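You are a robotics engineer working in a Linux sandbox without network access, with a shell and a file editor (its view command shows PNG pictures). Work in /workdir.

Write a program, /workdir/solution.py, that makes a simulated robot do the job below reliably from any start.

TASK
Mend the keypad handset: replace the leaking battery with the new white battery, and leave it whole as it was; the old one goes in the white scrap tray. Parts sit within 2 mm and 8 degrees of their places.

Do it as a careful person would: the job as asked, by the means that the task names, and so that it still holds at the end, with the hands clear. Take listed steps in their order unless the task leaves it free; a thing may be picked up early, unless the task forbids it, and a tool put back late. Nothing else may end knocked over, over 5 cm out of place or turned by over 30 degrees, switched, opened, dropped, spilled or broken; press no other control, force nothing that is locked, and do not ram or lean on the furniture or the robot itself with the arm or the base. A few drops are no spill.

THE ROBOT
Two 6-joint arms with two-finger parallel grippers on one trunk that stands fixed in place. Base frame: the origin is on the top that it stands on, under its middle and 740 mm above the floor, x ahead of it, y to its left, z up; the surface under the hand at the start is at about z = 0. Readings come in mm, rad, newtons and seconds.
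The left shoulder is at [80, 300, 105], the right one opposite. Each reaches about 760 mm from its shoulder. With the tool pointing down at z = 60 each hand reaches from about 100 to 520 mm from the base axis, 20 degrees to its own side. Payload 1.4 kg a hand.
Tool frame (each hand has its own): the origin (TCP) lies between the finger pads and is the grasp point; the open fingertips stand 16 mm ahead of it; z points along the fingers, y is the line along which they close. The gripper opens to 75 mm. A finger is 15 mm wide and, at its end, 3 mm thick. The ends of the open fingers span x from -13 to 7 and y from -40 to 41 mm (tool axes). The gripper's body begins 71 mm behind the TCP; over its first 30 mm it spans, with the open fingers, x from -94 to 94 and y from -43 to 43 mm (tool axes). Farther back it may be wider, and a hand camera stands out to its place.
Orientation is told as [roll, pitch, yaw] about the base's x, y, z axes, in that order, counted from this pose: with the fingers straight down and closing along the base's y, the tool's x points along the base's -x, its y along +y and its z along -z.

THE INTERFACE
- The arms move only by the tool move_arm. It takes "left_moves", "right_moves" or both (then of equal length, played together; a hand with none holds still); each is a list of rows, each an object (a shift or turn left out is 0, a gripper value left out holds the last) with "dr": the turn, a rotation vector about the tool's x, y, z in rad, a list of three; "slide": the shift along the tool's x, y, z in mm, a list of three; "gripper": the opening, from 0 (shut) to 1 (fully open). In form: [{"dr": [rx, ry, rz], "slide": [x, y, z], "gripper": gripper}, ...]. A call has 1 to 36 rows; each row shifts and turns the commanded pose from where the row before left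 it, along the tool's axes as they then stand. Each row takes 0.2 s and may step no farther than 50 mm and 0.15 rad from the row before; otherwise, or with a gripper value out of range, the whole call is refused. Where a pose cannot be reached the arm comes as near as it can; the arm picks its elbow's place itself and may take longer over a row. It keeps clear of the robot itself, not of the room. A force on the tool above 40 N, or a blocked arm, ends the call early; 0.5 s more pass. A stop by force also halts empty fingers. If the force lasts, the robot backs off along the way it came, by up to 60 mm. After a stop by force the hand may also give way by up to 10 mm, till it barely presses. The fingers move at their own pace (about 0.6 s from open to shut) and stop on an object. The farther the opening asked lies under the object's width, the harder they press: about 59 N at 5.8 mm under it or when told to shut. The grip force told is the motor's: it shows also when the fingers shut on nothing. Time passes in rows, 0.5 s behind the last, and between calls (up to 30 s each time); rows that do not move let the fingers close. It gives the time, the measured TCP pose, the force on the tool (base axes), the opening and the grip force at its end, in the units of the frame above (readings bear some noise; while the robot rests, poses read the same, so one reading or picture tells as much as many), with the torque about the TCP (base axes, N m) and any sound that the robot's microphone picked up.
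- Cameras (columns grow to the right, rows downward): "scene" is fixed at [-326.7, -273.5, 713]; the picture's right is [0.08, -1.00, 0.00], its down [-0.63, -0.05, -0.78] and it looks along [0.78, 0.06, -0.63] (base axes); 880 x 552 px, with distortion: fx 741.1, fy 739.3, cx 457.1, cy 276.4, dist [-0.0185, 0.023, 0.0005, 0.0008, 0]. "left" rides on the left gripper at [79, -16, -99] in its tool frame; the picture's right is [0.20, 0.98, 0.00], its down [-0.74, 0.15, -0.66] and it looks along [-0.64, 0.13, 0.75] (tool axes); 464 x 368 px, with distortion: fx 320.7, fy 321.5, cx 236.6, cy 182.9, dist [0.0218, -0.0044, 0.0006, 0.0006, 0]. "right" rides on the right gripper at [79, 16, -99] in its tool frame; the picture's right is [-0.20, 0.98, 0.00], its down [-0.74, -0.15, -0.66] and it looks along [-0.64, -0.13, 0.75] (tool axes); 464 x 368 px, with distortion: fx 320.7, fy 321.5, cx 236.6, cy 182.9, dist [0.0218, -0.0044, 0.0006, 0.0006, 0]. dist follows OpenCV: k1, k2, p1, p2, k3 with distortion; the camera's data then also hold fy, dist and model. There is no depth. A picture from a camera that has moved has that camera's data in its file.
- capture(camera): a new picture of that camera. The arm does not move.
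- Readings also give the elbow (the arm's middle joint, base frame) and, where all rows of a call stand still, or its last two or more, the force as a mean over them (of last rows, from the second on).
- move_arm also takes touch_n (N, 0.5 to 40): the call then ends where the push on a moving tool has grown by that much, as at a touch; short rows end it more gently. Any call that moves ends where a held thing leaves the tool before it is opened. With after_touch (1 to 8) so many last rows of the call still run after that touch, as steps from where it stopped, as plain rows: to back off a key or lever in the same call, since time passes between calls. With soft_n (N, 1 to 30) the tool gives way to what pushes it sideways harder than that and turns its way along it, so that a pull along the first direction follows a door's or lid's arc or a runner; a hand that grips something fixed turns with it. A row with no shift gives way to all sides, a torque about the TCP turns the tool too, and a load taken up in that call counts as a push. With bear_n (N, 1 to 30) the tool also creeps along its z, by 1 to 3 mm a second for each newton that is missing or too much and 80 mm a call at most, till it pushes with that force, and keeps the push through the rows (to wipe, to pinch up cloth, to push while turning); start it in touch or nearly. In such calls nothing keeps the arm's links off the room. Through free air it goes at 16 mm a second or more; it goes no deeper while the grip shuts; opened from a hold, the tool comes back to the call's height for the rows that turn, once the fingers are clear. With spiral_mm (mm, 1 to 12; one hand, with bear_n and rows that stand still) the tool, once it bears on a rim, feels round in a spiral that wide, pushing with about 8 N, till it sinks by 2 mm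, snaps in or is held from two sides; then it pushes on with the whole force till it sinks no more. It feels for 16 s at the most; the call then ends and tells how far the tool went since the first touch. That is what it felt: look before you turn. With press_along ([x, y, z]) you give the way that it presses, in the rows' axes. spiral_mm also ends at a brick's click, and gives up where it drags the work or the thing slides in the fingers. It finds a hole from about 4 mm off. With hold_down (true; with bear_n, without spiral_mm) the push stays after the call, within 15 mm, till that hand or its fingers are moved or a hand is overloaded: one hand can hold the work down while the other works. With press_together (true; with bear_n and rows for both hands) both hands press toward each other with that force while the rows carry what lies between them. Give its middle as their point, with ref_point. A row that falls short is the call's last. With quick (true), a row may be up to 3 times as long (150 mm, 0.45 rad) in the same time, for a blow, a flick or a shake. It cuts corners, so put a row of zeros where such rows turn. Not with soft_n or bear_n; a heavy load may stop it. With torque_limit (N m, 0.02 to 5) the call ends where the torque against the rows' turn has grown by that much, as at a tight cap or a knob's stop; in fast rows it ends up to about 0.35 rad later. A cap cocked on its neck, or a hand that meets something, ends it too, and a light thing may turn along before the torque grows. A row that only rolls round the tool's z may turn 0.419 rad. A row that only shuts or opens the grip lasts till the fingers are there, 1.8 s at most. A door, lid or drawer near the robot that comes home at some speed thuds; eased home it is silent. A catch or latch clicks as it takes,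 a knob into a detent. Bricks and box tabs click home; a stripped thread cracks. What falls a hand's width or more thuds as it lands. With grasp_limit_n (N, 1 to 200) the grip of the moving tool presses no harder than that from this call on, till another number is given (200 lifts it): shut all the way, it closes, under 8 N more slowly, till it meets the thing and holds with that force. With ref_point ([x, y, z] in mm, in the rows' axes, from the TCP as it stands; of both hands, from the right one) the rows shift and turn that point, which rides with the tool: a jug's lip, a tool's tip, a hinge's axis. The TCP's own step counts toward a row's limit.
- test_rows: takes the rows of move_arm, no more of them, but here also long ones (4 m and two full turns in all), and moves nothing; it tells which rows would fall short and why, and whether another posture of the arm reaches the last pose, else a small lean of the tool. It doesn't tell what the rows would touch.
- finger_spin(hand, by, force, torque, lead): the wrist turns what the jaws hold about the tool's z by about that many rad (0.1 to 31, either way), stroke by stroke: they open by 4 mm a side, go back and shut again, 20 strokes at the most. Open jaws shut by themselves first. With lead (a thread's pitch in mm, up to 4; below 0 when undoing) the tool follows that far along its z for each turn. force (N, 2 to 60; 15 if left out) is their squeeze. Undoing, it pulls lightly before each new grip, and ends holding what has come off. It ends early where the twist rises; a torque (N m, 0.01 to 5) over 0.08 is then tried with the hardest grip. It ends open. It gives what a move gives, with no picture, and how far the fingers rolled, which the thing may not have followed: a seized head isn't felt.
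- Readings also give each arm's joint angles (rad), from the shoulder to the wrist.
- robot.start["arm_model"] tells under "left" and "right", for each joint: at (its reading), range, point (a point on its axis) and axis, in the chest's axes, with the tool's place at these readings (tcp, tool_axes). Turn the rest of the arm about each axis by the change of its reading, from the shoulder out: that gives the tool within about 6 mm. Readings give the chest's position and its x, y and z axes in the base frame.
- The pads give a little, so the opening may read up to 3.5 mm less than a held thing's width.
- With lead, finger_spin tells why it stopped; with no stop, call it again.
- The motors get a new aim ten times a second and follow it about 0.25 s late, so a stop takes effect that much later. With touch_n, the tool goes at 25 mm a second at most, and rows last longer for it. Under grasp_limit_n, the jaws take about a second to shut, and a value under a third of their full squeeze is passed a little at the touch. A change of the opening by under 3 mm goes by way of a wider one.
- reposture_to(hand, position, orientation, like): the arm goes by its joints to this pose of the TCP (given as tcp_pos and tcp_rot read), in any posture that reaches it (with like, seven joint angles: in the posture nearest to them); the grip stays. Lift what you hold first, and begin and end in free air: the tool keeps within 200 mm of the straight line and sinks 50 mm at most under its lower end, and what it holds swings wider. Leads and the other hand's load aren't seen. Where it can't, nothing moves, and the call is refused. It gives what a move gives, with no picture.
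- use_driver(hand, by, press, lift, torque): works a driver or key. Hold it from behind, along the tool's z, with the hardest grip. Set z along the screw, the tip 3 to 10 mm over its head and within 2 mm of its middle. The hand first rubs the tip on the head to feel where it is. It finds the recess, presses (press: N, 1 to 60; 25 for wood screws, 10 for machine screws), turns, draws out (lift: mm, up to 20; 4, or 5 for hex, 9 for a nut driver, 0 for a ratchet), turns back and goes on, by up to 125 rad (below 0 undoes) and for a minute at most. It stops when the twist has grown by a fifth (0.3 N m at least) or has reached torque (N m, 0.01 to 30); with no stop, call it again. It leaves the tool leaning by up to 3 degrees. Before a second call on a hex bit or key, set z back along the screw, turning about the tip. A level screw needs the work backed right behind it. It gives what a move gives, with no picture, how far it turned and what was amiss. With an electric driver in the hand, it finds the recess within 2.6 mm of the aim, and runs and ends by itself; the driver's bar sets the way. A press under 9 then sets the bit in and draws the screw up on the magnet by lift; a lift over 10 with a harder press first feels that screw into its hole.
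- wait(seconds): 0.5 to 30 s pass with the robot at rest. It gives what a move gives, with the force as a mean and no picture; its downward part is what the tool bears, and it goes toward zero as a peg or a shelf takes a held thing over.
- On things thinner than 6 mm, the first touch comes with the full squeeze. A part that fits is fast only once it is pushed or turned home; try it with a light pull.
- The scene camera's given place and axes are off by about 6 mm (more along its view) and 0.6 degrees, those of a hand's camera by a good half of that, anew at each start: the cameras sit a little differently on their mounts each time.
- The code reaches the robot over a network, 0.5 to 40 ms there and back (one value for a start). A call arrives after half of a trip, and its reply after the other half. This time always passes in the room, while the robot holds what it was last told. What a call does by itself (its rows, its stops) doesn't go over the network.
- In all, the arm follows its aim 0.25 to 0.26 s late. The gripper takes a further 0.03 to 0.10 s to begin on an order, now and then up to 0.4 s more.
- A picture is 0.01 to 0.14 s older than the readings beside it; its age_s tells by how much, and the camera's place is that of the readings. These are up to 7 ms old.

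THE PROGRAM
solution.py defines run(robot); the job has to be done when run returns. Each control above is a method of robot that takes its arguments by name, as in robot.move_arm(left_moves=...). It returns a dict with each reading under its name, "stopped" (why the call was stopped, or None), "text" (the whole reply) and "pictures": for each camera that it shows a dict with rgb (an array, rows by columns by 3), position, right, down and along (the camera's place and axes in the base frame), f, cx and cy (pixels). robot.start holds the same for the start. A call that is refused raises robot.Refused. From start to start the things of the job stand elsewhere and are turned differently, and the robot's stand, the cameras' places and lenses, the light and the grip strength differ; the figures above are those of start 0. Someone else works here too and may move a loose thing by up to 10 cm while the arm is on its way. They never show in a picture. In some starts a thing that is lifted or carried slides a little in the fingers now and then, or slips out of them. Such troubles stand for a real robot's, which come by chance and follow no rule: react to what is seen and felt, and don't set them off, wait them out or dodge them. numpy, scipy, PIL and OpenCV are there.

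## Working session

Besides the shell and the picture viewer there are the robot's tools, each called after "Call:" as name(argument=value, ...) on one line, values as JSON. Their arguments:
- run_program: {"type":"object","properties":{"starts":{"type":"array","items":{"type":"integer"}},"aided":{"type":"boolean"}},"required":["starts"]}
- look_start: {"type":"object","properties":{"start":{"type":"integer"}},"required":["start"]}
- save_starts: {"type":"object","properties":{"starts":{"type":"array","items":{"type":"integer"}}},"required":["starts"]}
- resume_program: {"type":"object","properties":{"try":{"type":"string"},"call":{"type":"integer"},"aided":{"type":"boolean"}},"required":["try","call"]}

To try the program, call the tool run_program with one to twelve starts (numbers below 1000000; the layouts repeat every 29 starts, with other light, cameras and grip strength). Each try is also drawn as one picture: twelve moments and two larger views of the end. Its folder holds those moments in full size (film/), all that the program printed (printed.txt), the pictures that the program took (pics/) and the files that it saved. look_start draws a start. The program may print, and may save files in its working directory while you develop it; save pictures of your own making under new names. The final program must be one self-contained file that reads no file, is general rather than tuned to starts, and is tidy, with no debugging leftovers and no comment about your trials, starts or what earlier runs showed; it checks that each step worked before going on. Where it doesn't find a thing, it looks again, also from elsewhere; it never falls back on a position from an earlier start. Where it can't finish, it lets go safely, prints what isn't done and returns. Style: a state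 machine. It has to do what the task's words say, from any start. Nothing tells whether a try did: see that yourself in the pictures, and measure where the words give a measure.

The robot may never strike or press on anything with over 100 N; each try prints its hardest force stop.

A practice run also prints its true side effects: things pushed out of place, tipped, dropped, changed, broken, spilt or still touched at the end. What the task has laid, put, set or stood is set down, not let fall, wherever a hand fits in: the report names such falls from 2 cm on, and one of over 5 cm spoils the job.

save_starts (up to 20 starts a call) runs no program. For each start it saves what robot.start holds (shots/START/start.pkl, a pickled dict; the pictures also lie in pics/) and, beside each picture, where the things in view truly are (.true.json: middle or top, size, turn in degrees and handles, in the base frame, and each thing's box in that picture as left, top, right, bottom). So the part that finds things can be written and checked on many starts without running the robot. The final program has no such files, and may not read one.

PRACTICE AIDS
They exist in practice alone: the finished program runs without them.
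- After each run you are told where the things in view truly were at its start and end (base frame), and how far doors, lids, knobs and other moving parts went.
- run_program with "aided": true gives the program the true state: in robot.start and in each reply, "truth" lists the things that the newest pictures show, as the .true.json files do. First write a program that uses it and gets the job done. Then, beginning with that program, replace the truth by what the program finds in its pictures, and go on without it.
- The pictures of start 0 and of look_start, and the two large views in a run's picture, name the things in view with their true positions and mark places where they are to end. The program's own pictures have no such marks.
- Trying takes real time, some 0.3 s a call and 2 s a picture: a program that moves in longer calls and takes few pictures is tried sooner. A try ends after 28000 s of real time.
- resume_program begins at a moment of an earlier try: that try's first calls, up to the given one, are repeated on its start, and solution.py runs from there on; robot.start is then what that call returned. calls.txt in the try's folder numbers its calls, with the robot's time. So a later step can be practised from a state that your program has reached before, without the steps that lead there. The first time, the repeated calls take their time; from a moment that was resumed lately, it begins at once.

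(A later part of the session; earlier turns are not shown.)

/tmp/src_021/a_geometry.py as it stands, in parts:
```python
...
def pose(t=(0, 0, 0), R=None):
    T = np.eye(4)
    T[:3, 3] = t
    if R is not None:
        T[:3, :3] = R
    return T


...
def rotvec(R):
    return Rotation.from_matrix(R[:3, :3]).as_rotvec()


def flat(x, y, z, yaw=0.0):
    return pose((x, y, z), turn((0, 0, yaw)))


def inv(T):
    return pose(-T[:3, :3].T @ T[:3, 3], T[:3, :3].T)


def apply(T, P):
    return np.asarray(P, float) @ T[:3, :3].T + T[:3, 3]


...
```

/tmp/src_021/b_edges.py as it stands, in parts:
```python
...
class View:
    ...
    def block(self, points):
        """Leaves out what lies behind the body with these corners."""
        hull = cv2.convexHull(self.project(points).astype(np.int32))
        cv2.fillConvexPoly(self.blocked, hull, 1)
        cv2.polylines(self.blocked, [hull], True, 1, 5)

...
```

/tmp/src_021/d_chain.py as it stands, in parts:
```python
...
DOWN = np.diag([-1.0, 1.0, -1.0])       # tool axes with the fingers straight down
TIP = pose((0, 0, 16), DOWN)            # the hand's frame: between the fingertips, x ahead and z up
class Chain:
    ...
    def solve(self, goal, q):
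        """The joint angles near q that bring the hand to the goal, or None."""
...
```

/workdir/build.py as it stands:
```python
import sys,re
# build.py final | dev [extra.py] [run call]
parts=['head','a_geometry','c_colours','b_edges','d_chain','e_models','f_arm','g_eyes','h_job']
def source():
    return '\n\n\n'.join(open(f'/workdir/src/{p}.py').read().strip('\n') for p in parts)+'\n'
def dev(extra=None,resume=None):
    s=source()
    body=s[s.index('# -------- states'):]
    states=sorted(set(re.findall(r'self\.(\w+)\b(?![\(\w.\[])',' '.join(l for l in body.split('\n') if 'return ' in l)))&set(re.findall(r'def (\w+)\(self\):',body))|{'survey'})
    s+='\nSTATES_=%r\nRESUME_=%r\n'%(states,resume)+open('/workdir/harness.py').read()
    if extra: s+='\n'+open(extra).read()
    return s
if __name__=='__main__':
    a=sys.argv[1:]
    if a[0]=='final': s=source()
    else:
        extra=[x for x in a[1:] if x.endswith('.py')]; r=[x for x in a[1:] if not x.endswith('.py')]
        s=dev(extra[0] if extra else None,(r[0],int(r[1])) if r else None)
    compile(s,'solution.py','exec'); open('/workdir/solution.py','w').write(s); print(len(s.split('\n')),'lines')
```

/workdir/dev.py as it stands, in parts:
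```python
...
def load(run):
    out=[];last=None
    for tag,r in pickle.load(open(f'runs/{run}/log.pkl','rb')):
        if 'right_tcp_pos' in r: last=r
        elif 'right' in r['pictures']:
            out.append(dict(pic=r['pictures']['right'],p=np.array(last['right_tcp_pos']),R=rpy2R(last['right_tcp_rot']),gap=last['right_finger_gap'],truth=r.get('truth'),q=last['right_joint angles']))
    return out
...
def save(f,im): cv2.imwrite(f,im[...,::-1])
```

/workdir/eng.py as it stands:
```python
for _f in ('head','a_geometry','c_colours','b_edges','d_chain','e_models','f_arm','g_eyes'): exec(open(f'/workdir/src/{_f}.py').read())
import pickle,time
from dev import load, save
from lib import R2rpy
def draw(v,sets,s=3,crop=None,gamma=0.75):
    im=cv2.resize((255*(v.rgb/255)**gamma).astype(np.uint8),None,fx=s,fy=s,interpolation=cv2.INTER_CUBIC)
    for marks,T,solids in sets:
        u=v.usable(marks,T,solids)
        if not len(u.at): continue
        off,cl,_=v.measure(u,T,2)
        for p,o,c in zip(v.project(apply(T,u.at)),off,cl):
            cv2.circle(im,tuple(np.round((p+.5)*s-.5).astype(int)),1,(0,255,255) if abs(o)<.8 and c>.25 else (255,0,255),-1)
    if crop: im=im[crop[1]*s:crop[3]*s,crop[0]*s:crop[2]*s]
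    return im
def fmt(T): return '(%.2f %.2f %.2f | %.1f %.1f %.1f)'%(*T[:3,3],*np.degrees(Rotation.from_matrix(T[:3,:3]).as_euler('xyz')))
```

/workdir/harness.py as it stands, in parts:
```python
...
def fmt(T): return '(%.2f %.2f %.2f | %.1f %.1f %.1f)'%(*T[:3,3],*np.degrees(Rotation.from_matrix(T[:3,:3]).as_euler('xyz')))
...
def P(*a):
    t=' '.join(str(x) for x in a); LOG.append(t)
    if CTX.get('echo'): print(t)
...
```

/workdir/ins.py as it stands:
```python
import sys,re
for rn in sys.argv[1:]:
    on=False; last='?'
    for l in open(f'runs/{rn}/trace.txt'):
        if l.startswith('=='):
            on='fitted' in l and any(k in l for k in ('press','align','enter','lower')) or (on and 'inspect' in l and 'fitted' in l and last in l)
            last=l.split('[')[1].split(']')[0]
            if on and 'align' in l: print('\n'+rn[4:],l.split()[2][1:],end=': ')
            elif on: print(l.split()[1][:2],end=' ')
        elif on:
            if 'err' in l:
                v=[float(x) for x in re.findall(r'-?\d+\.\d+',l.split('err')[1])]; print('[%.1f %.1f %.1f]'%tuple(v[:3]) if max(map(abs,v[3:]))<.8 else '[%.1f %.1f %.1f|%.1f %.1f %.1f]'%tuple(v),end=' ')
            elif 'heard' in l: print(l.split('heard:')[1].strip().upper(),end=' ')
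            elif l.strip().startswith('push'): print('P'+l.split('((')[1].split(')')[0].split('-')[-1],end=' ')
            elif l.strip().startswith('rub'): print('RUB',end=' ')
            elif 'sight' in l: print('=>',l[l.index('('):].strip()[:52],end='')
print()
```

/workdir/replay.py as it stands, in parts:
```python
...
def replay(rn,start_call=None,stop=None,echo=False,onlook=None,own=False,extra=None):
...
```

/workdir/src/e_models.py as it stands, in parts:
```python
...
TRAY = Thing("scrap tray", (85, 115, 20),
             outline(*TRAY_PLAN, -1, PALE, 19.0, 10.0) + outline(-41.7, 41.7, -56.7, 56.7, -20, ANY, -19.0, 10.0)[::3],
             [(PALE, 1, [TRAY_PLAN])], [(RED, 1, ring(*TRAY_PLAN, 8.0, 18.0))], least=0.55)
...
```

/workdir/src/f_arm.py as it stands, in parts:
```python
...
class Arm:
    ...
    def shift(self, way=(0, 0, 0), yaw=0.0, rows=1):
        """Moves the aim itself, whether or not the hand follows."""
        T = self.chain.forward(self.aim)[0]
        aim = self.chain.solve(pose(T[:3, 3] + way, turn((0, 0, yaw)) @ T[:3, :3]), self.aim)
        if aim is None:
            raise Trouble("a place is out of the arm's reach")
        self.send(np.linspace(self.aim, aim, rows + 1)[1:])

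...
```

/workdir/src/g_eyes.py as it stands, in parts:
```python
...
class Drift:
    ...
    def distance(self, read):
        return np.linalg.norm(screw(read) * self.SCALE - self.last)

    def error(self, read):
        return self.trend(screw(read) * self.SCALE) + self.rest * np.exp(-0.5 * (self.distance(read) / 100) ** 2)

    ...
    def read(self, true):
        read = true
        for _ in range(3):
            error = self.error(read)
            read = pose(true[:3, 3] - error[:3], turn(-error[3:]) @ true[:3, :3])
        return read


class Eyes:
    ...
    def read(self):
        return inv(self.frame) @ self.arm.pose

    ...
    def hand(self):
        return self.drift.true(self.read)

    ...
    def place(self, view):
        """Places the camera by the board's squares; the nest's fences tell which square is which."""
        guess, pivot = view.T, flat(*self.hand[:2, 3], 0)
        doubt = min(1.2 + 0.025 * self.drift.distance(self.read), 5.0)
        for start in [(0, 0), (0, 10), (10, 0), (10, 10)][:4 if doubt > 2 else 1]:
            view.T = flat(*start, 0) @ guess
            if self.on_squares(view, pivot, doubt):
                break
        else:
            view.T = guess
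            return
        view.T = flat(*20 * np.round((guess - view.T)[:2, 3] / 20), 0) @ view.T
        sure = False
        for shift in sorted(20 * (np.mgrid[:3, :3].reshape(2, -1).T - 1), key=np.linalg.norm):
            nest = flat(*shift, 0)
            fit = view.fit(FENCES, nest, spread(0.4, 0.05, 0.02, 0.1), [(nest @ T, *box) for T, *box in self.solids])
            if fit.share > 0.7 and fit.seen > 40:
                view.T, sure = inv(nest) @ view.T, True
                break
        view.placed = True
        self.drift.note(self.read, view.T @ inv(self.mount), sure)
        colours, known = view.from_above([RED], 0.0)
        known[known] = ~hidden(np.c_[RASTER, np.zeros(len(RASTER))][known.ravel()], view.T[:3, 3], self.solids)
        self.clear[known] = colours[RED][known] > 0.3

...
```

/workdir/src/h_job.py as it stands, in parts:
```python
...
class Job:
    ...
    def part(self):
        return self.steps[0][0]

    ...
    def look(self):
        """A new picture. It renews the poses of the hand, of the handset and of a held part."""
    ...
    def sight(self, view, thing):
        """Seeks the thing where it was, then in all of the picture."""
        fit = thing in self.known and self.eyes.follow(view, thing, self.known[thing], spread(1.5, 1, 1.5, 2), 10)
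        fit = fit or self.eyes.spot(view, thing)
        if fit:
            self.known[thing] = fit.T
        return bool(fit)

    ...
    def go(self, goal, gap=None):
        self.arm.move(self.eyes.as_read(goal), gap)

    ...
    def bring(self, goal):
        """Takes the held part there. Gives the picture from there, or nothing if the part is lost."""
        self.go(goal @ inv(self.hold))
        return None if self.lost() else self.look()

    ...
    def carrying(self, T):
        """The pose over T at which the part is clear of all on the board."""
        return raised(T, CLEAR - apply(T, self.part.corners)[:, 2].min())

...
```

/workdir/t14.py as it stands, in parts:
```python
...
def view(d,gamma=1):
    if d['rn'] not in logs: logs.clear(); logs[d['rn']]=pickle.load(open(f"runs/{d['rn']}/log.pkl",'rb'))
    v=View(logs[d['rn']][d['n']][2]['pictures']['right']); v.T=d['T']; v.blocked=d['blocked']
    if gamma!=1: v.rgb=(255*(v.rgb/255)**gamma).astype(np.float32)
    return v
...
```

```bash
cd /workdir && sed -n 108,200p runs/025_start7/trace.txt | grep -v "move miss" | cut -c1-170; cat > t20.py <<'E'
from replay import replay
import numpy as np, cv2
G=replay('025_start7',79,102); globals().update(G)
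print(list(views))
ims=[views[k].rgb for k in (81,83,85,87,91,97) if k in views]
from PIL import Image
Image.fromarray(np.vstack([np.hstack(ims[:3]),np.hstack(ims[3:6])]).clip(0,255).astype(np.uint8)).save('v/a.png')
E
python t20.py
```

```text
  look#73 hand (14.63 -0.04 8.48 | -0.1 0.1 -0.1) d0.5
    sight leaking battery True (14.21 -0.61 13.76 | -0.0 -0.0 -0.1) 0.96/100 0.96/100
    grip (0,) {'grasp_limit_n': 30} (13.85 0.50 8.48 | -0.1 0.2 -0.1) F [-1.8  0.  -0.8] gap 33.1
  look#75 hand (14.57 0.25 8.51 | 0.0 0.1 -0.1) d0.8
== lift [leaking battery put in the scrap tray] call 75 t=80.9
  look#77 hand (13.56 -0.11 30.83 | -0.0 0.3 -0.1) d1.1 hold (-0.45 0.12 5.30 | -0.8 -0.1 -0.1) 0.88/66 err (153.15 -9.90 25.38 | -0.8 0.2 -0.3)
== carry [leaking battery put in the scrap tray] call 77 t=82.4
  look#79 hand (81.70 1.29 34.33 | 0.5 -0.3 0.3) d0.5? hold (-0.47 0.05 5.30 | -0.7 0.2 0.0) 0.89/66 err (-69.49 1.69 29.63 | -0.2 -0.1 0.5)
    sight scrap tray False (150.69 -0.58 20.01 | -0.0 -0.0 -0.1) 0.95/57 0.72/60 0.00/35 0.00/31 0.00/32
  look#81 hand (139.02 -3.26 23.43 | 2.5 -0.3 -0.1) d12.6? hold (-0.47 0.07 5.30 | -0.7 -0.2 0.1) 0.88/66 err (-12.16 -2.84 18.72 | 1.8 -0.6 -0.1)
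    sight scrap tray True (151.24 0.30 21.93 | 1.5 -0.2 -0.3) 0.98/141
  look#83 UNPLACED hand (157.79 1.07 40.09 | 2.0 -5.5 -0.5) d0.0? hold (0.93 -0.23 3.30 | -0.6 -0.9 0.0) 0.86/66 err (7.15 0.42 33.46 | 1.4 -6.3 -0.5)
    sight scrap tray True (151.58 1.72 20.17 | 3.2 1.6 0.1) 0.65/96
== set_down [leaking battery put in the scrap tray] call 83 t=89.0
  look#85 UNPLACED hand (150.69 3.30 11.20 | 1.4 -1.9 0.1) d0.0? hold (1.15 -0.12 3.30 | -0.9 -1.0 -0.6) 0.63/63 err (0.15 1.39 4.54 | 0.5 -2.9 -0.5)
    sight scrap tray True (150.59 1.28 18.46 | 2.6 1.9 0.3) 0.61/146
  look#87 UNPLACED hand (151.00 1.06 4.03 | 1.4 -0.8 -0.2) d0.0? hold (0.74 -0.04 3.30 | -1.2 -1.8 -0.6) 0.82/66 err (1.10 -0.34 -2.66 | 0.3 -2.6 -0.2)
    sight scrap tray True (151.53 -1.25 18.34 | 1.5 2.2 -0.1) 0.57/145
    grip (46,)  (155.02 2.98 3.41 | 1.5 -1.5 -0.1) F [8.1 2.4 4.7] gap 46.2
== inspect [leaking battery put in the scrap tray] call 88 t=93.3
  look#91 UNPLACED hand (151.68 0.82 40.89 | 1.6 -5.1 -0.9) d0.0?
    sight leaking battery True (150.35 3.33 7.69 | 0.2 0.4 -0.2) 0.88/100 0.71/100
    sight scrap tray False (151.53 -1.25 18.34 | 1.5 2.2 -0.1) 0.49/144 0.44/142 0.33/129 0.33/129 0.34/130
  look#93 hand (140.19 -1.96 61.36 | 0.0 -8.0 -1.0) d9.7?
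    sight scrap tray False (151.53 -1.25 18.34 | 1.5 2.2 -0.1) 0.35/159 0.37/142 0.38/142 0.37/142 0.65/68 0.65/68 0.65/68
  look#95 hand (105.05 -3.66 74.65 | 1.9 -5.3 0.3) d7.5?
    sight scrap tray True (130.56 -0.52 20.01 | -0.0 -0.0 -0.0) 0.31/154 0.83/167 0.85/168 0.86/167
== grasp [leaking battery put in the scrap tray] call 95 t=99.4
  look#97 hand (158.41 4.54 5.85 | 1.3 -3.5 0.3) d9.9?
    sight leaking battery True (156.96 1.99 9.99 | 0.0 0.0 0.2) 0.49/100 0.46/100 0.58/100 0.90/100 0.92/100 0.90/100 0.91/100 0.92/100
  look#99 UNPLACED hand (156.86 1.22 11.48 | 0.9 -3.9 0.1) d0.0?
    sight leaking battery True (152.78 0.91 5.57 | -0.4 0.6 0.0) 0.43/100 0.54/100 0.58/60 0.58/60 0.58/60 0.59/58 0.63/59 0.60/58
  look#101 hand (156.43 0.37 14.40 | 0.7 -3.6 -0.4) d3.5?
    sight leaking battery True (156.95 1.96 10.00 | -0.0 -0.0 0.1) 0.30/100 0.30/100 0.87/100 0.95/100 0.94/100 0.94/100 0.94/100 0.94/100
  look#103 hand (158.93 1.81 11.55 | 1.0 -4.2 -0.0) d2.6?
    sight leaking battery True (156.95 1.99 10.00 | -0.0 -0.0 0.1) 0.92/100 0.91/100
  look#105 hand (158.12 2.20 11.14 | 1.1 -3.7 0.0) d2.6?
    sight leaking battery True (156.96 1.96 10.00 | -0.0 0.0 0.1) 0.94/100 0.94/100
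  look#107 hand (157.98 1.98 5.41 | 0.9 -3.1 0.1) d0.6?
    sight leaking battery True (156.95 1.98 10.00 | 0.0 0.0 0.1) 0.92/100 0.92/100
  look#109 hand (160.13 2.55 5.08 | 1.0 -3.6 0.1) d1.2?
    sight leaking battery True (157.02 2.01 10.00 | 0.0 0.0 0.2) 0.93/100 0.94/100
  look#111 hand (165.99 4.15 5.59 | 1.3 -4.9 0.2) d0.9?
    sight leaking battery True (158.14 2.29 9.99 | 0.0 0.0 0.4) 0.93/100 0.93/100
    grip (0,) {'grasp_limit_n': 30} (168.52 2.81 7.97 | 1.2 -5.5 0.1) F [1.2 1.3 0.6] gap 32.8
  look#113 hand (166.03 3.12 6.85 | 1.1 -5.1 0.3) d2.8?
== lift [leaking battery put in the scrap tray] call 113 t=119.3
  look#115 hand (166.25 3.18 37.50 | 1.9 -7.9 0.2) d1.6? hold (-6.79 0.07 3.83 | -1.6 5.1 -0.4) 0.66/73 err (7.42 4.43 30.36 | 0.3 -2.7 0.5)
== carry [leaking battery put in the scrap tray] call 115 t=120.8
  look#117 UNPLACED hand (138.58 0.96 38.71 | 1.7 -5.5 0.1) d0.0? hold (-6.79 -0.00 3.83 | -1.6 5.2 -0.4) 0.67/72 err (0.89 1.36 31.86 | 0.1 -0.4 0.3)
    sight scrap tray True (136.20 4.54 20.25 | 0.2 0.6 0.9) 0.20/100 0.18/101 0.49/92 0.50/92 0.52/91 0.30/103 0.62/108 0.50/107
== set_down [leaking battery put in the scrap tray] call 117 t=122.4
  look#119 hand (147.15 3.81 14.08 | 1.5 -5.0 -0.5) d5.5? hold (-7.15 0.10 3.86 | -1.9 4.3 -0.3) 0.85/71 err (3.50 -0.65 7.30 | -0.3 -0.8 -0.3)
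    sight scrap tray True (151.58 0.28 20.64 | -0.2 -0.3 0.2) 0.46/120 0.23/120 0.86/128 0.85/128 0.64/129
  look#121 hand (154.81 4.09 5.67 | 1.8 -3.7 0.3) d2.8? hold (-6.79 0.10 3.84 | -1.3 4.8 -0.4) 0.69/70 err (-3.82 3.73 -0.94 | 0.6 1.1 0.4)
    sight scrap tray True (152.16 -0.02 20.67 | 0.1 0.0 0.0) 0.89/145 0.73/145
    grip (46,)  (155.75 5.22 5.48 | 1.7 -3.9 0.3) F [6.1 2.  2.8] gap 45.9
== inspect [leaking battery put in the scrap tray] call 122 t=128.9
  look#125 hand (148.34 1.39 46.88 | 1.4 -5.1 0.0) d3.3?
    sight leaking battery True (146.08 4.14 10.00 | -0.0 0.0 0.6) 0.83/100 0.81/100
    sight scrap tray True (151.09 0.02 20.27 | 0.6 1.7 0.7) 0.88/144 0.71/143
== inspect [new battery fitted] call 125 t=130.6
  look#127 hand (-141.01 -78.87 43.99 | 0.3 0.0 0.4) d1.1
    sight new battery True (-140.13 -79.94 12.77 | -0.0 -0.0 -0.1) 0.99/100 0.95/100
== grasp [new battery fitted] call 127 t=135.1
  look#129 hand (-141.57 -79.31 15.38 | 0.0 0.4 -0.1) d1.3?
    sight new battery True (-140.22 -79.99 12.77 | -0.0 -0.0 -0.1) 1.00/100 0.98/100Traceback (most recent call last):
  File "/workdir/t20.py", line 3, in <module>
    G=replay('025_start7',79,102); globals().update(G)
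  File "/workdir/replay.py", line 22, in replay
    G['views']={k+(start_call or 0):v for k,v in G['CTX'].get('views',{}).items()}; G['job']=G['CTX']['job']
                                                                                             ~~~~~~~~^^^^^^^
KeyError: 'job'
```

View /workdir/v/a.png

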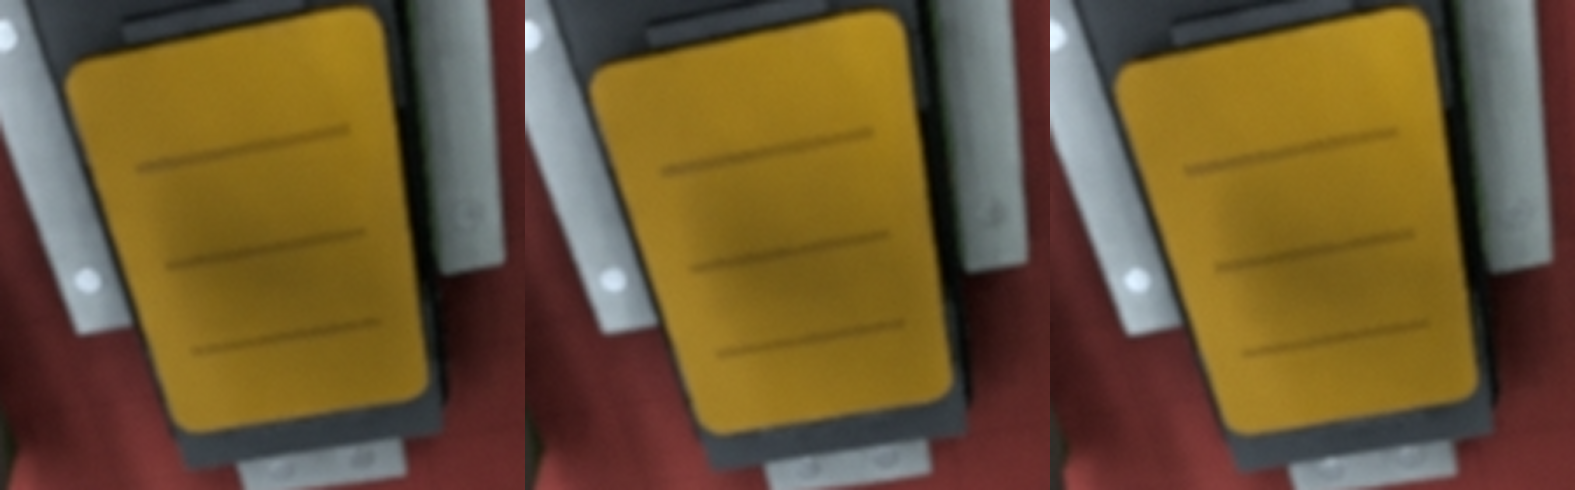

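```bash
cd /workdir && sed -i "s/,79,102/,77,102/; s/(81,83,85,87,91,97)/(79,81,83,91,93,95)/" t20.py && python t20.py; sed -n 116,124p runs/025_start7/trace.txt | grep "move miss"; python - <<'E'
import pickle
log=pickle.load(open('/workdir/runs/025_start7/log.pkl','rb'))
for k in (76,78,80,82,84,86,90,92,94,96): r=log[k][2]; print(k,r['right_tcp_pos'],r['right_tcp_rot'],r['right_joint angles'],r['right_wrist_force'])
print(log[0][2]['arm_model']['right']['range'])
E
```

```text
[79, 81, 83, 85, 87, 91, 93, 95, 97, 99, 101]
    move miss [-0.7   1.47  0.26] [ 0.1 -0.1  0.1] F [-5.5 -2.2 -1.3] gap 33.1
    move miss [-1.36  0.14 -3.96] [ 0.57 -2.37 -0.09] F [ 0.3  1.6 -0.4] gap 33.1
    move miss [6.04 1.1  6.45] [ 1.61 -5.64 -0.25] F [6.  1.5 1.4] gap 33.1
76 [372.4, -152.1, 57.1] [0.035, -0.059, 0.034] [0.391, 0.4, 0.0, 1.607, 1.066, 1.559, 0.358] [0.3, -0.4, -1.4]
78 [441.6, -153.8, 59.6] [0.044, -0.071, 0.037] [0.326, 0.648, 0.0, 1.215, 1.197, 1.55, 0.29] [-5.5, -2.2, -1.3]
80 [510.1, -157.9, 54.6] [0.049, -0.117, 0.03] [0.278, 0.955, 0.0, 0.695, 1.368, 1.553, 0.246] [0.3, 1.6, -0.4]
82 [527.2, -153.5, 71.1] [0.042, -0.206, 0.024] [0.286, 0.955, 0.0, 0.627, 1.351, 1.583, 0.255] [6.0, 1.5, 1.4]
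84 [521.4, -150.9, 42.1] [0.031, -0.145, 0.035] [0.291, 1.002, 0.0, 0.656, 1.337, 1.578, 0.255] [-2.8, -0.5, 0.4]
86 [522.0, -153.3, 34.8] [0.031, -0.126, 0.03] [0.286, 1.03, 0.0, 0.63, 1.351, 1.573, 0.253] [-8.2, -1.8, -1.8]
90 [521.2, -153.5, 72.0] [0.036, -0.199, 0.017] [0.29, 0.922, 0.0, 0.686, 1.333, 1.59, 0.267] [7.4, 0.4, 2.2]
92 [516.9, -157.2, 96.4] [0.042, -0.236, 0.023] [0.286, 0.852, 0.0, 0.714, 1.337, 1.592, 0.257] [2.9, 0.9, 0.0]
94 [485.9, -156.7, 103.9] [0.061, -0.169, 0.04] [0.293, 0.757, 0.0, 0.85, 1.356, 1.553, 0.25] [9.0, 2.1, 3.0]
96 [526.7, -150.5, 38.4] [0.054, -0.153, 0.033] [0.283, 1.011, 0.0, 0.654, 1.314, 1.555, 0.246] [-4.9, -1.1, -0.8]
[[-2.58309, 3.01942], [-1.53589, 2.05949], [0.0, 0.0], [0.03491, 3.05433], [-1.53589, 1.53589], [0.03491, 3.10669], [-2.05949, 2.05949]]
```

View /workdir/v/a.png

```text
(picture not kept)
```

```bash
cd /workdir && python ins.py $(ls runs | grep -E "^02[1-5]") | grep green | cut -c1-150
python - <<'E'
import re
p='/workdir/src/g_eyes.py'; s=open(p).read()
old=s[s.index("        doubt = min(1.2"):s.index("            view.T = flat(*start, 0) @ guess")]
new='''        doubt = min(1.2 + 0.025 * self.drift.distance(self.read), 5.0)
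        for start, doubt in [((0, 0), doubt)] + [(start, 5.0) for start in ((0, 0), (0, 10), (10, 0), (10, 10))]:
'''
s=s.replace(old,new); open(p,'w').write(s)
E
cat > t20.py <<'E'
from replay import replay
G=replay('025_start7',77,92); print('\n'.join(l[:130] for l in G['LOG'] if 'look#' in l or 'sight' in l))
E
python t20.py
```

```text
start7 green: [0.6 -0.0 11.1] en [-0.2 -0.3 4.9] pr SNAP P6 P2 [0.2 -0.3 -0.2] 
start13 green: [-3.4 0.1 11.0] [-3.9 -1.2 11.1] [0.3 0.1 12.0] en [-0.2 -0.0 5.3] lo P5 in => (14.55 -0.20 20.46 | -0.0 -0.3 0.1) 0.99/199pr SNAP P10 
start3 green: [-0.8 -1.2 14.6] [-1.8 -0.8 10.4] [-1.1 -0.2 10.8] en [1.0 0.1 8.4] RUB [0.1 -0.2 2.7] lo SNAP P5 in => (14.84 0.06 19.64 | -0.0 0.0 0.5
start5 green: [-0.1 0.5 13.8] en [0.2 0.3 6.1] lo P5 in => (14.67 0.43 20.66 | -0.2 -0.1 0.4) 0.99/199pr SNAP P10 in => (14.53 0.21 19.63 | 0.0 0.0 0.
start0 green: [-0.7 -1.4 10.6] [-0.3 -1.2 10.4] en [0.1 -0.3 5.3] lo P4 P0, 0, 1.5 in => (15.49 -0.00 19.69 | -0.0 -0.0 0.2) 1.00/192 0.90/19pr SNAP P
start1 green: [-0.8 -0.8 11.7] en [-0.2 -0.5 6.5] lo P4 P0, 0, 1.5 in => (14.67 -0.42 20.53 | 0.2 -0.4 0.1) 0.99/199 0.87/199pr SNAP P10 in => (14.58 
start11 green: [1.7 -0.7 12.3] [-0.8 0.6 11.0] en [-1.2 0.4 10.4] RUB [-3.4 -0.2 9.1|0.0 1.6 -0.1] RUB [-6.0 -0.8 9.1|0.2 2.7 0.4] RUB [-7.1 -0.2 8.4|
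start11 green: [-7.4 -0.2 11.0|0.2 2.9 -0.0] [-0.8 -0.4 14.4] en [-2.0 -0.9 11.2] RUB [-3.8 -0.5 10.8|0.3 1.0 0.2] RUB [-5.6 -0.8 10.0|0.2 1.6 0.1] RU
start11 green: [-6.6 -0.9 10.1|-0.2 1.7 0.0] [-0.8 1.4 11.9] [0.7 -1.0 13.7] en [1.0 0.5 6.8] lo P4 P0, 0, 1.5 in => (14.13 0.26 20.67 | -0.2 -0.3 0.3
start13 green: [-0.3 0.7 12.9] en [1.1 -0.1 6.6] RUB [0.3 -1.4 5.5] lo P4 P0, 0, 1.5 in => (14.68 0.39 19.69 | -0.0 -0.0 0.1) 0.99/199 0.90/199pr SNAP
start6 green: [0.3 -0.6 12.8] en [1.3 0.2 6.2] RUB [-0.2 -0.0 2.3] lo P4 P0, 0, 1.5 in => (14.22 0.02 20.64 | 0.1 -0.2 0.6) 0.99/199pr SNAP P10 in => 
start7 green: [0.3 0.2 12.5] en [-0.1 0.4 6.3] lo P4 P0, 0, 1.5 in => (14.67 -0.18 19.69 | -0.0 -0.0 0.3) 1.00/195 0.95/19pr SNAP P10 in => (14.43 -0.
start8 green: [0.7 0.8 10.4] en [0.3 0.4 6.3] lo P4 P0, 0, 1.5 in => (15.15 0.21 19.69 | -0.0 -0.0 -0.1) 0.98/199 0.89/19pr SNAP P10 in => (14.79 0.13
start9 green: [-0.9 0.1 11.5] en [-0.3 0.3 5.2] lo SNAP P4 P0, 0, 0 in => (14.75 0.26 19.64 | 0.0 0.0 0.1) 0.99/199 0.99/199
  look#2 hand (81.70 1.29 34.33 | 0.5 -0.3 0.3) d0.5? hold (-0.47 0.05 5.30 | -0.7 0.2 0.0) 0.89/66 err (-69.49 1.69 29.63 | -0.2 
    sight scrap tray False (150.69 -0.58 20.01 | -0.0 -0.0 -0.1) 0.95/57 0.72/60 0.00/35 0.00/31 0.00/32
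  look#4 hand (139.39 -3.74 18.79 | 0.6 -0.4 0.0) d15.3? hold (-0.47 0.07 5.30 | -0.7 -0.2 0.1) 0.88/66 err (-11.81 -3.15 14.09 | 
    sight scrap tray True (150.83 0.48 18.95 | 0.3 0.3 0.1) 1.00/141 0.72/141
  look#6 hand (163.02 -1.22 41.37 | 0.8 -7.5 -0.5) d7.8? hold (0.93 -0.23 3.30 | -0.6 -0.9 0.0) 0.86/66 err (12.67 -2.00 34.76 | 0
    sight scrap tray False (150.83 0.48 18.95 | 0.3 0.3 0.1) 0.91/77 0.69/77 0.38/96 0.38/96 0.38/95 0.91/76 0.91/76 0.70/77
  look#8 hand (157.41 1.08 13.77 | 0.2 -4.1 -0.0) d1.5? hold (1.15 -0.12 3.30 | -0.9 -1.0 -0.6) 0.63/63 err (7.49 0.46 7.15 | -0.7
    sight scrap tray True (150.27 -0.17 20.68 | 0.1 -0.2 -0.0) 0.85/129 0.59/131
  look#10 hand (157.30 1.77 6.38 | 0.2 -3.3 0.0) d3.0? hold (0.74 -0.04 3.30 | -1.2 -1.8 -0.6) 0.82/66 err (7.56 1.96 -0.29 | -1.0
    sight scrap tray True (150.25 -0.25 20.72 | 0.3 -0.2 0.0) 0.82/135 0.63/134
  look#14 hand (158.16 0.07 41.48 | 0.6 -7.1 -0.8) d2.6?
    sight leaking battery True (158.05 1.98 8.19 | -0.9 -1.7 -0.2) 0.88/100
    sight scrap tray True (149.76 -0.26 20.31 | 0.8 1.4 0.6) 0.86/119 0.60/115
```

```bash
cd /workdir && cat > t22.py <<'E'
exec(open('eng.py').read())
import sys
for rn in sys.argv[1:]:
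    log=pickle.load(open(f'runs/{rn}/log.pkl','rb')); m0=None; out=[]
    for k,(name,kw,r) in enumerate(log):
        if 'right_tcp_pos' in r and name!='capture':
            T=pose(r['right_tcp_pos'],Rotation.from_euler('xyz',r['right_tcp_rot']).as_matrix()@DOWN)@TIP; t=r['t']
        if 'right' in r.get('pictures',{}):
            p=r['pictures']['right']; u,_,v=np.linalg.svd(np.array([p['right'],p['down'],p['along']],float).T); C=pose(p['position'],u@v)
            if m0 is None: m0=inv(T)@C
            d=(C@inv(m0)-T)[:3,3]
            if np.linalg.norm(d)>1.2: out.append('%d:%s age%.2f'%(k,d.round(1),p.get('age_s',0)))
    print(rn,len(out),out[:10])
print([k for k in r if k!='text'], log[81][2]['text'][:600])
E
python t22.py 025_start7 025_start13 025_start1 025_start9; for r in runs/025_*; do echo $r $(grep -o "look#[0-9]* hand ([-0-9. ]*|[-0-9. ]*) d[0-9.]*" $r/trace.txt | awk '{d=substr($NF,2)+0; if(d>5) printf "%s %s %s d%s; ", $1,$3,$5,d}'); done
```

```text
025_start7 0 []
025_start13 0 []
025_start1 1 ['200:[-0.2  1.3 -0.3] age0.12']
025_start9 0 []
['stopped', 't', 'left_tcp_pos', 'left_tcp_rot', 'left_wrist_force', 'left_torque', 'left_finger_gap', 'left_gripper_force', 'left_joint angles', 'left_elbow', 'right_tcp_pos', 'right_tcp_rot', 'right_wrist_force', 'right_torque', 'right_finger_gap', 'right_gripper_force', 'right_joint angles', 'right_elbow', "right joints allow a turn about the tool's z of", 'chest position', 'chest axes', 'pictures'] taken
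runs/025_start0
runs/025_start1
runs/025_start11
runs/025_start13
runs/025_start6
runs/025_start7 look#7 (-11.71 71.86 d9.3; look#81 (139.02 23.43 d12.6; look#93 (140.19 61.36 d9.7; look#95 (105.05 74.65 d7.5; look#97 (158.41 5.85 d9.9; look#119 (147.15 14.08 d5.5; look#250 (143.12 32.49 d7.4;
runs/025_start8
runs/025_start9
```

```bash
cd /workdir && cat > t20.py <<'E'
from replay import replay
import numpy as np,sys
rows=[]
def onlook(j,v):
    e=j.eyes; G=j.look.__func__.__globals__
    rows.append((G['CTX']['rec'].n,v.placed,j.arm.q.copy(),e.frame@e.hand,j.arm.pose.copy(),j.arm.chain))
G=replay('025_start7',None,92,onlook=onlook); globals().update(G)
ref=None
for n,pl,q,T,R,ch in rows:
    qt=ch.solve(T,q)
    if n==73: ref=qt-q
for n,pl,q,T,R,ch in rows:
    if n<25 or n>70: print(n,pl,np.round(q,2),np.degrees(ch.solve(T,q)-q-ref).round(1),(T-R)[:3,3].round(1))
E
python t20.py
```

```text
7 True [0.14 0.19 1.72 1.16 1.54 0.1 ] [ 0.9 -0.3  1.2 -1.3 -0.1  0.8] [-1.3  8.9  2.4]
9 True [ 0.53 -0.25  2.15  1.17  1.57  0.49] [-1.   0.1  3.  -3.4 -0.2 -0.9] [ 1.9 -0.8  0.4]
11 True [0.58 0.4  1.44 1.22 1.56 0.53] [-0.9  0.4 -0.5 -0.1  0.1 -0.7] [ 2.7 -1.6  1. ]
13 True [0.3  0.76 0.88 1.37 1.56 0.27] [ 0.2  3.5 -7.4  3.9 -0.   0.2] [-2.8  6.   0. ]
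15 True [0.39 0.4  1.56 1.11 1.56 0.36] [-0.4  0.2  0.  -0.2 -0.  -0.2] [-0.5  1.3  0.6]
17 True [0.4  0.4  1.63 1.03 1.56 0.36] [-0.3  0.   0.  -0.1  0.1 -0.1] [-0.1  1.3  1.5]
19 True [0.39 0.42 1.66 0.99 1.56 0.36] [-0.1 -0.1  0.  -0.  -0.  -0.1] [-0.9  2.8  2. ]
21 True [0.39 0.42 1.67 0.98 1.56 0.36] [-0.  -0.  -0.  -0.1 -0.  -0.1] [-0.8  3.4  1.7]
23 True [0.39 0.42 1.67 0.98 1.56 0.36] [-0.2 -0.1  0.2 -0.3 -0.1 -0.2] [-0.5  2.5  1.3]
71 True [0.39 0.41 1.66 1.   1.56 0.36] [ 0.   0.  -0.1  0.   0.  -0.1] [-0.9  3.5  1.8]
73 True [0.39 0.42 1.67 0.98 1.56 0.36] [0. 0. 0. 0. 0. 0.] [-1.2  3.5  1.5]
75 True [0.39 0.42 1.67 0.98 1.56 0.36] [-0.1  0.  -0.1 -0.  -0.1 -0.1] [-0.5  3.2  1.5]
77 True [0.39 0.4  1.61 1.07 1.56 0.36] [-0.3  0.1  0.2 -0.6 -0.1 -0.1] [0.4 2.6 0.4]
79 True [0.33 0.65 1.22 1.2  1.55 0.29] [ 0.2  1.1 -2.8  1.4  0.1  0.2] [-0.8  5.5  1.4]
81 True [0.28 0.95 0.7  1.36 1.55 0.24] [  0.3   8.7 -16.3   9.7  -0.1   0.2] [-12.4   4.5  -9.2]Traceback (most recent call last):
  File "/workdir/t20.py", line 13, in <module>
    if n<25 or n>70: print(n,pl,np.round(q,2),np.degrees(ch.solve(T,q)-q-ref).round(1),(T-R)[:3,3].round(1))
                                                         ~~~~~~~~~~~~~^~
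TypeError: unsupported operand type(s) for -: 'NoneType' and 'float'
```

```bash
cd /workdir && python - <<'E'
import pickle,re,numpy as np,glob
for rn in sorted(glob.glob('runs/025_*'))+['runs/023_start7','runs/023_start13','runs/023_start5']:
    log=pickle.load(open(rn+'/log.pkl','rb'))
    ages={k:r['pictures']['right'].get('age_s') for k,(n,kw,r) in enumerate(log) if n=='capture'}
    d={int(m[1]):float(m[2]) for m in re.finditer(r'look#(\d+) hand \([^)]*\) d([\d.]+)',open(rn+'/trace.txt').read())}
    a=np.array(list(ages.values()))
    dt=np.median([log[k][2]['t']-log[k-1][2]['t'] for k in ages])
    print(rn,'age %.2f..%.2f'%(a.min(),a.max()),'dt',round(dt,2),[(k,v,ages[k]) for k,v in d.items() if v>4.5][:9])
log=pickle.load(open('runs/025_start7/log.pkl','rb'))
for k in (78,79,80,81,82,83): print(k,log[k][2]['t'],len(log[k][1].get('right_moves',[])),log[k][2]['right_tcp_pos'])
E
```

```text
Traceback (most recent call last):
  File "<stdin>", line 7, in <module>
KeyError: 't'
```

```bash
cd /workdir && python - <<'E'
import pickle,re,numpy as np,glob
for rn in sorted(glob.glob('runs/025_*'))+['runs/023_start7','runs/023_start13','runs/023_start5']:
    log=pickle.load(open(rn+'/log.pkl','rb'))
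    ages={k:r['pictures']['right'].get('age_s') for k,(n,kw,r) in enumerate(log) if n=='capture'}
    d={int(m[1]):float(m[2]) for m in re.finditer(r'look#(\d+) hand \([^)]*\) d([\d.]+)',open(rn+'/trace.txt').read())}
    a=np.array(list(ages.values()))
    print(rn,'age %.2f..%.2f'%(a.min(),a.max()),[(k,v,ages[k]) for k,v in d.items() if v>4.5][:9])
log=pickle.load(open('runs/025_start7/log.pkl','rb'))
for k in (78,79,80,81,82,83): print(k,log[k][2].get('t'),len(log[k][1].get('right_moves',[])),log[k][2].get('right_tcp_pos'),{a:b for a,b in log[k][2]['pictures'].get('right',{}).items() if a in('position','age_s','time_s','t')})
print(log[81][2].keys(), log[81][2]['pictures']['right'].keys())
E
sed -n 78,84p runs/025_start7/calls.txt
```

```text
runs/025_start0 age 0.01..0.05 []
runs/025_start1 age 0.10..0.13 []
runs/025_start11 age 0.02..0.06 []
runs/025_start13 age 0.02..0.05 []
runs/025_start6 age 0.07..0.10 []
runs/025_start7 age 0.02..0.05 [(7, 9.3, 0.05), (9, 4.8, 0.025), (81, 12.6, 0.05), (93, 9.7, 0.036), (95, 7.5, 0.022), (97, 9.9, 0.038), (119, 5.5, 0.049), (250, 7.4, 0.044)]
runs/025_start8 age 0.10..0.13 []
runs/025_start9 age 0.02..0.06 []
runs/023_start7 age 0.02..0.05 [(7, 9.2, 0.036), (9, 4.8, 0.04), (80, 5.5, 0.028)]
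runs/023_start13 age 0.02..0.05 []
runs/023_start5 age 0.02..0.05 [(7, 4.8, 0.032), (56, 20.5, 0.018), (60, 19.2, 0.046), (62, 5.2, 0.04), (91, 7.5, 0.018), (94, 12.1, 0.046), (104, 5.3, 0.02), (116, 12.0, 0.039), (120, 5.2, 0.031)]
78 84.4 4 [441.6, -153.8, 59.6] {}
79 None 0 None {'position': array([ 355.9, -145.1,  153.8]), 'age_s': 0.038}
80 87.1 4 [510.1, -157.9, 54.6] {}
81 None 0 None {'position': array([ 419.9, -149.1,  144.6]), 'age_s': 0.05}
82 89.0 1 [527.2, -153.5, 71.1] {}
83 None 0 None {'position': array([ 429.6, -144.1,  152.9]), 'age_s': 0.053}
dict_keys(['stopped', 'text', 'taken', 'pictures']) dict_keys(['position', 'right', 'down', 'along', 'f', 'cx', 'cy', 'fy', 'dist', 'model', 'age_s', 'rgb'])
78 84.4 s move_arm
79 84.4 s capture
80 87.1 s move_arm
81 87.1 s capture
82 89.0 s move_arm
83 89.0 s capture
84 90.5 s move_arm
```

```bash
cd /workdir && cat > x4.py <<'E'
def experiment(j):
    tray=j.known[TRAY]
    for k in range(3):
        P('#### round',k)
        j.bring(j.carrying(flat(82,1,10)))
        j.bring(j.carrying(flat(151+4*k,0,10)))
        j.sight(CTX['view'],TRAY)
        j.arm.read(j.robot.wait(seconds=1.0)); j.sight(j.look(),TRAY)
        j.arm.shift((0,0,3)); j.sight(j.look(),TRAY)
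        j.arm.shift((3,0,0)); j.sight(j.look(),TRAY)
        P('q',j.arm.q,fmt(j.arm.pose))
E
python build.py dev x4.py 025_start7 77
```

```text
1436 lines
```

Call:
resume_program(try="025_start7", call=77)

```text
start 7: the program ran to its end; ended at 115 s after 30 calls; force stops 0; side effects: kp worn is still touched; picture: runs/026_start7/film.png
truly, at the start (base frame, mm): new white battery middle [220.0, -240.0, 19.0], turned 0.0 degrees; green battery cover middle [375.0, -160.0, 23.0], turned 0.0 degrees; scrap top [510.0, -160.0, 13.0], turned 0.0 degrees; red work board middle [360.0, -180.0, 8.0], turned 0.0 degrees; keypad handset middle [360.0, -160.0, 19.0], turned 0.0 degrees; battery change leaflet middle [411.0, 123.0, 133.0], turned -6.0 degrees; white scrap tray middle [510.0, -160.0, 19.0], turned 0.0 degrees; yellow polishing cloth middle [789.0, 108.0, 16.0]
truly, at the end (base frame, mm): new white battery middle [220.0, -240.0, 19.0], turned 0.0 degrees; yellow sealing lid middle [220.0, -150.0, 18.0], turned 0.0 degrees; green battery cover middle [375.0, -240.0, 15.0], turned 0.0 degrees; leaking battery middle [534.0, -156.0, 37.0], turned 1.0 degrees; scrap top [510.0, -160.0, 13.0], turned 0.0 degrees; white scrap tray middle [510.0, -160.0, 19.0], turned 0.0 degrees; red work board middle [360.0, -180.0, 8.0], turned 0.0 degrees; keypad handset middle [360.0, -160.0, 19.0], turned 0.0 degrees; battery change leaflet middle [411.0, 123.0, 133.0], turned -6.0 degrees; yellow polishing cloth middle [789.0, 108.0, 16.0]
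calls 30 pics 15 real 73 t 115.3 states 0 grasps 0
```

```bash
cd /workdir && sed 's/ hold (.*//' runs/026_start7/trace.txt | cut -c1-150
```

```text
#### round 0
    move miss [ 0.57  1.78 -0.33] [ 0.27 -0.21 -0.14] F [-2.9 -1.  -1.4] gap 33.4
  look#2 hand (82.35 2.82 33.59 | 0.7 -0.3 0.2) d0.7?
    move miss [ 6.78  2.7  -0.51] [ 1.03 -4.3  -0.11] F [-2.2 -1.4 -1.3] gap 33.4
  look#4 UNPLACED hand (157.89 2.36 33.12 | 1.6 -4.6 -0.5) d0.0?
    sight scrap tray True (167.69 10.16 20.58 | 0.9 -0.9 0.2) 0.29/100 0.25/102 0.65/149 0.73/148 0.61/149 0.63/59 0.64/56 0.65/57
  look#6 hand (152.91 0.15 29.28 | 1.7 -4.3 -0.4) d4.8?
    sight scrap tray True (150.30 -0.15 20.68 | 0.0 -0.2 0.0) 0.21/146 0.20/145 0.96/114 0.93/114 0.68/114 0.52/66 0.52/66 0.52/66
    shift ((0, 0, 3),)  (154.94 0.53 33.66 | 1.8 -4.6 -0.3) F [-4.7 -1.8 -1.5] gap 33.4
  look#8 hand (154.03 0.34 33.28 | 1.8 -4.6 -0.4) d1.0?
    sight scrap tray True (150.37 -0.24 20.75 | 0.2 -0.3 0.0) 0.88/108 0.60/108
    shift ((3, 0, 0),)  (163.82 2.85 31.58 | 2.1 -6.1 -0.5) F [-9.2 -1.8 -2.5] gap 33.4
  look#10 hand (164.16 2.99 30.98 | 2.3 -6.5 -0.5) d0.7?
    sight scrap tray False (150.37 -0.24 20.75 | 0.2 -0.3 0.0) 0.95/82 0.71/83 0.30/81 0.31/81 0.31/81 0.92/83 0.92/83 0.70/83
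q [0.28 0.99 0.61 1.35 1.55 0.25] (530.74 -151.92 44.59 | 3.7 -10.3 1.2)
#### round 1
    move miss [ 0.57  1.03 -0.04] [ 0.11 -0.14 -0.04] F [7.7 2.2 1.2] gap 33.4
  look#12 UNPLACED hand (80.98 2.48 36.22 | 0.4 0.8 -0.3) d0.0?
    move miss [ 3.22  1.33 -1.11] [ 2.28 -7.71  0.23] F [-10.6  -2.7  -2.7] gap 33.4
  look#14 hand (153.82 0.99 31.06 | 1.8 -5.3 -0.9) d4.6?
    sight scrap tray True (150.28 -0.23 20.70 | 0.1 -0.3 0.0) 0.95/112 0.68/111
  look#16 hand (157.00 1.75 35.55 | 2.0 -6.1 -0.9) d6.0?
    sight scrap tray True (150.41 -0.38 20.77 | 0.5 -0.1 -0.1) 0.91/98 0.65/99
    shift ((0, 0, 3),)  (158.65 1.83 41.11 | 2.2 -6.5 -0.9) F [-9.3 -2.2 -3.4] gap 33.4
  look#18 hand (158.20 1.58 40.92 | 2.2 -6.6 -1.0) d0.6?
    sight scrap tray True (150.06 0.59 20.39 | -1.6 -0.1 -0.0) 0.93/90 0.55/92
    shift ((3, 0, 0),)  (161.43 1.76 38.94 | 2.2 -6.5 -1.0) F [-8.1 -1.9 -3.2] gap 33.4
  look#20 hand (160.27 1.44 38.55 | 2.1 -6.5 -0.9) d1.3?
    sight scrap tray True (150.36 -0.18 20.71 | 0.1 -0.3 -0.0) 0.92/85 0.66/86 0.93/87 0.93/88 0.67/87 0.38/89 0.38/89 0.38/89
q [0.28 0.95 0.65 1.34 1.56 0.26] (527.26 -153.56 52.01 | 3.6 -10.7 0.7)
#### round 2
    move miss [ 0.6   0.31 -1.47] [-0.18  0.12 -0.17] F [7.4 1.2 0.7] gap 33.4
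  look#22 hand (91.18 2.14 43.40 | 0.3 -0.3 -0.6) d13.3?
    move miss [4.94 0.38 3.32] [ 1.6  -5.72  0.21] F [-3.   0.8 -1.3] gap 33.4
  look#24 UNPLACED hand (161.90 0.11 39.26 | 2.4 -4.9 0.6) d0.0?
    sight scrap tray True (178.05 -5.69 20.06 | -1.0 -1.4 -1.1) 0.46/74 0.48/73 0.62/150 0.67/151 0.50/136
  look#26 hand (152.67 -0.76 26.57 | 2.0 -3.6 0.8) d11.6?
    sight scrap tray True (150.26 -0.09 20.66 | -0.0 -0.0 -0.0) 0.39/119 0.21/121 0.97/116 0.97/117 0.69/116 0.58/45 0.61/46 0.61/46
    shift ((0, 0, 3),)  (162.78 1.64 33.12 | 2.6 -5.9 0.7) F [-9.2 -1.9 -2.8] gap 33.4
  look#28 hand (162.39 1.76 31.95 | 2.7 -6.1 0.7) d1.2?
    sight scrap tray False (150.26 -0.09 20.66 | -0.0 -0.0 -0.0) 0.94/84 0.71/84 0.92/84 0.94/83 0.71/84 0.39/83 0.39/83 0.37/83
    shift ((3, 0, 0),)  (175.67 5.01 28.04 | 3.1 -8.1 0.5) F [-9.6 -2.6 -4.3] gap 33.4
  look#30 hand (173.75 4.35 25.69 | 3.2 -8.3 0.6) d3.1?
    sight scrap tray False (150.26 -0.09 20.66 | -0.0 -0.0 -0.0) 0.97/72 0.65/72 0.40/78 0.35/77 0.35/78 0.97/73 0.97/73 0.65/72
q [0.27 1.01 0.57 1.33 1.54 0.23] (541.86 -149.90 41.80 | 4.6 -12.0 2.2)
```

```bash
cd /workdir && cat > x4.py <<'E'
def series(j,tag):
    vs=[]
    for k in range(8):
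        t=time.process_time(); vs.append(j.robot.capture(camera='right')); time.sleep(0.07)
    j.arm.read(j.robot.wait(seconds=1.0)); j.look(); base=j.eyes.hand; P('####',tag,CTX['t'])
    import copy
    for r in vs:
        drift=copy.deepcopy(j.eyes.drift); j.eyes.drift.last=j.eyes.drift.last+200; j.eyes.drift.rest=j.eyes.drift.error(j.eyes.read)*0
        j.eyes.drift=copy.deepcopy(drift)
        real=j.eyes.robot
        class F: 
            def capture(s,**k): return r
        j.eyes.robot=F(); v=j.eyes.look(); v.block(apply(j.eyes.hand@j.hold,j.part.corners)); j.eyes.place(v); j.eyes.robot=real
        P('   ',v.placed,(j.eyes.hand-base)[:3,3],np.degrees(rotvec(j.eyes.hand@inv(base))),r['pictures']['right']['position'],r['text'][:40].replace('\n',' '))
        j.eyes.drift=drift
def experiment(j):
    for x in (82,150,82,10,100):
        j.go(j.carrying(flat(x,1,10))@inv(j.hold)); P(CTX['t']); series(j,x)
E
python build.py dev x4.py 025_start7 77
```

```text
1443 lines
```

Call:
resume_program(try="025_start7", call=77)

```text
start 7: the program ran to its end; ended at 121 s after 55 calls; force stops 0; side effects: kp worn is still touched; picture: runs/027_start7/film.png
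truly, at the start (base frame, mm): new white battery middle [220.0, -240.0, 19.0], turned 0.0 degrees; green battery cover middle [375.0, -160.0, 23.0], turned 0.0 degrees; scrap top [510.0, -160.0, 13.0], turned 0.0 degrees; red work board middle [360.0, -180.0, 8.0], turned 0.0 degrees; keypad handset middle [360.0, -160.0, 19.0], turned 0.0 degrees; battery change leaflet middle [411.0, 123.0, 133.0], turned -6.0 degrees; white scrap tray middle [510.0, -160.0, 19.0], turned 0.0 degrees; yellow polishing cloth middle [789.0, 108.0, 16.0]
truly, at the end (base frame, mm): yellow sealing lid middle [220.0, -150.0, 18.0], turned 0.0 degrees; green battery cover middle [375.0, -240.0, 15.0], turned 0.0 degrees; leaking battery middle [461.0, -158.0, 47.0], turned 0.0 degrees; scrap top [510.0, -160.0, 13.0], turned 0.0 degrees; white scrap tray middle [510.0, -160.0, 19.0], turned 0.0 degrees; keypad handset middle [360.0, -160.0, 19.0], turned 0.0 degrees; red work board middle [360.0, -180.0, 8.0], turned 0.0 degrees; battery change leaflet middle [411.0, 123.0, 133.0], turned -6.0 degrees; yellow polishing cloth middle [789.0, 108.0, 16.0]
calls 55 pics 45 real 115 t 121.0 states 0 grasps 0
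```

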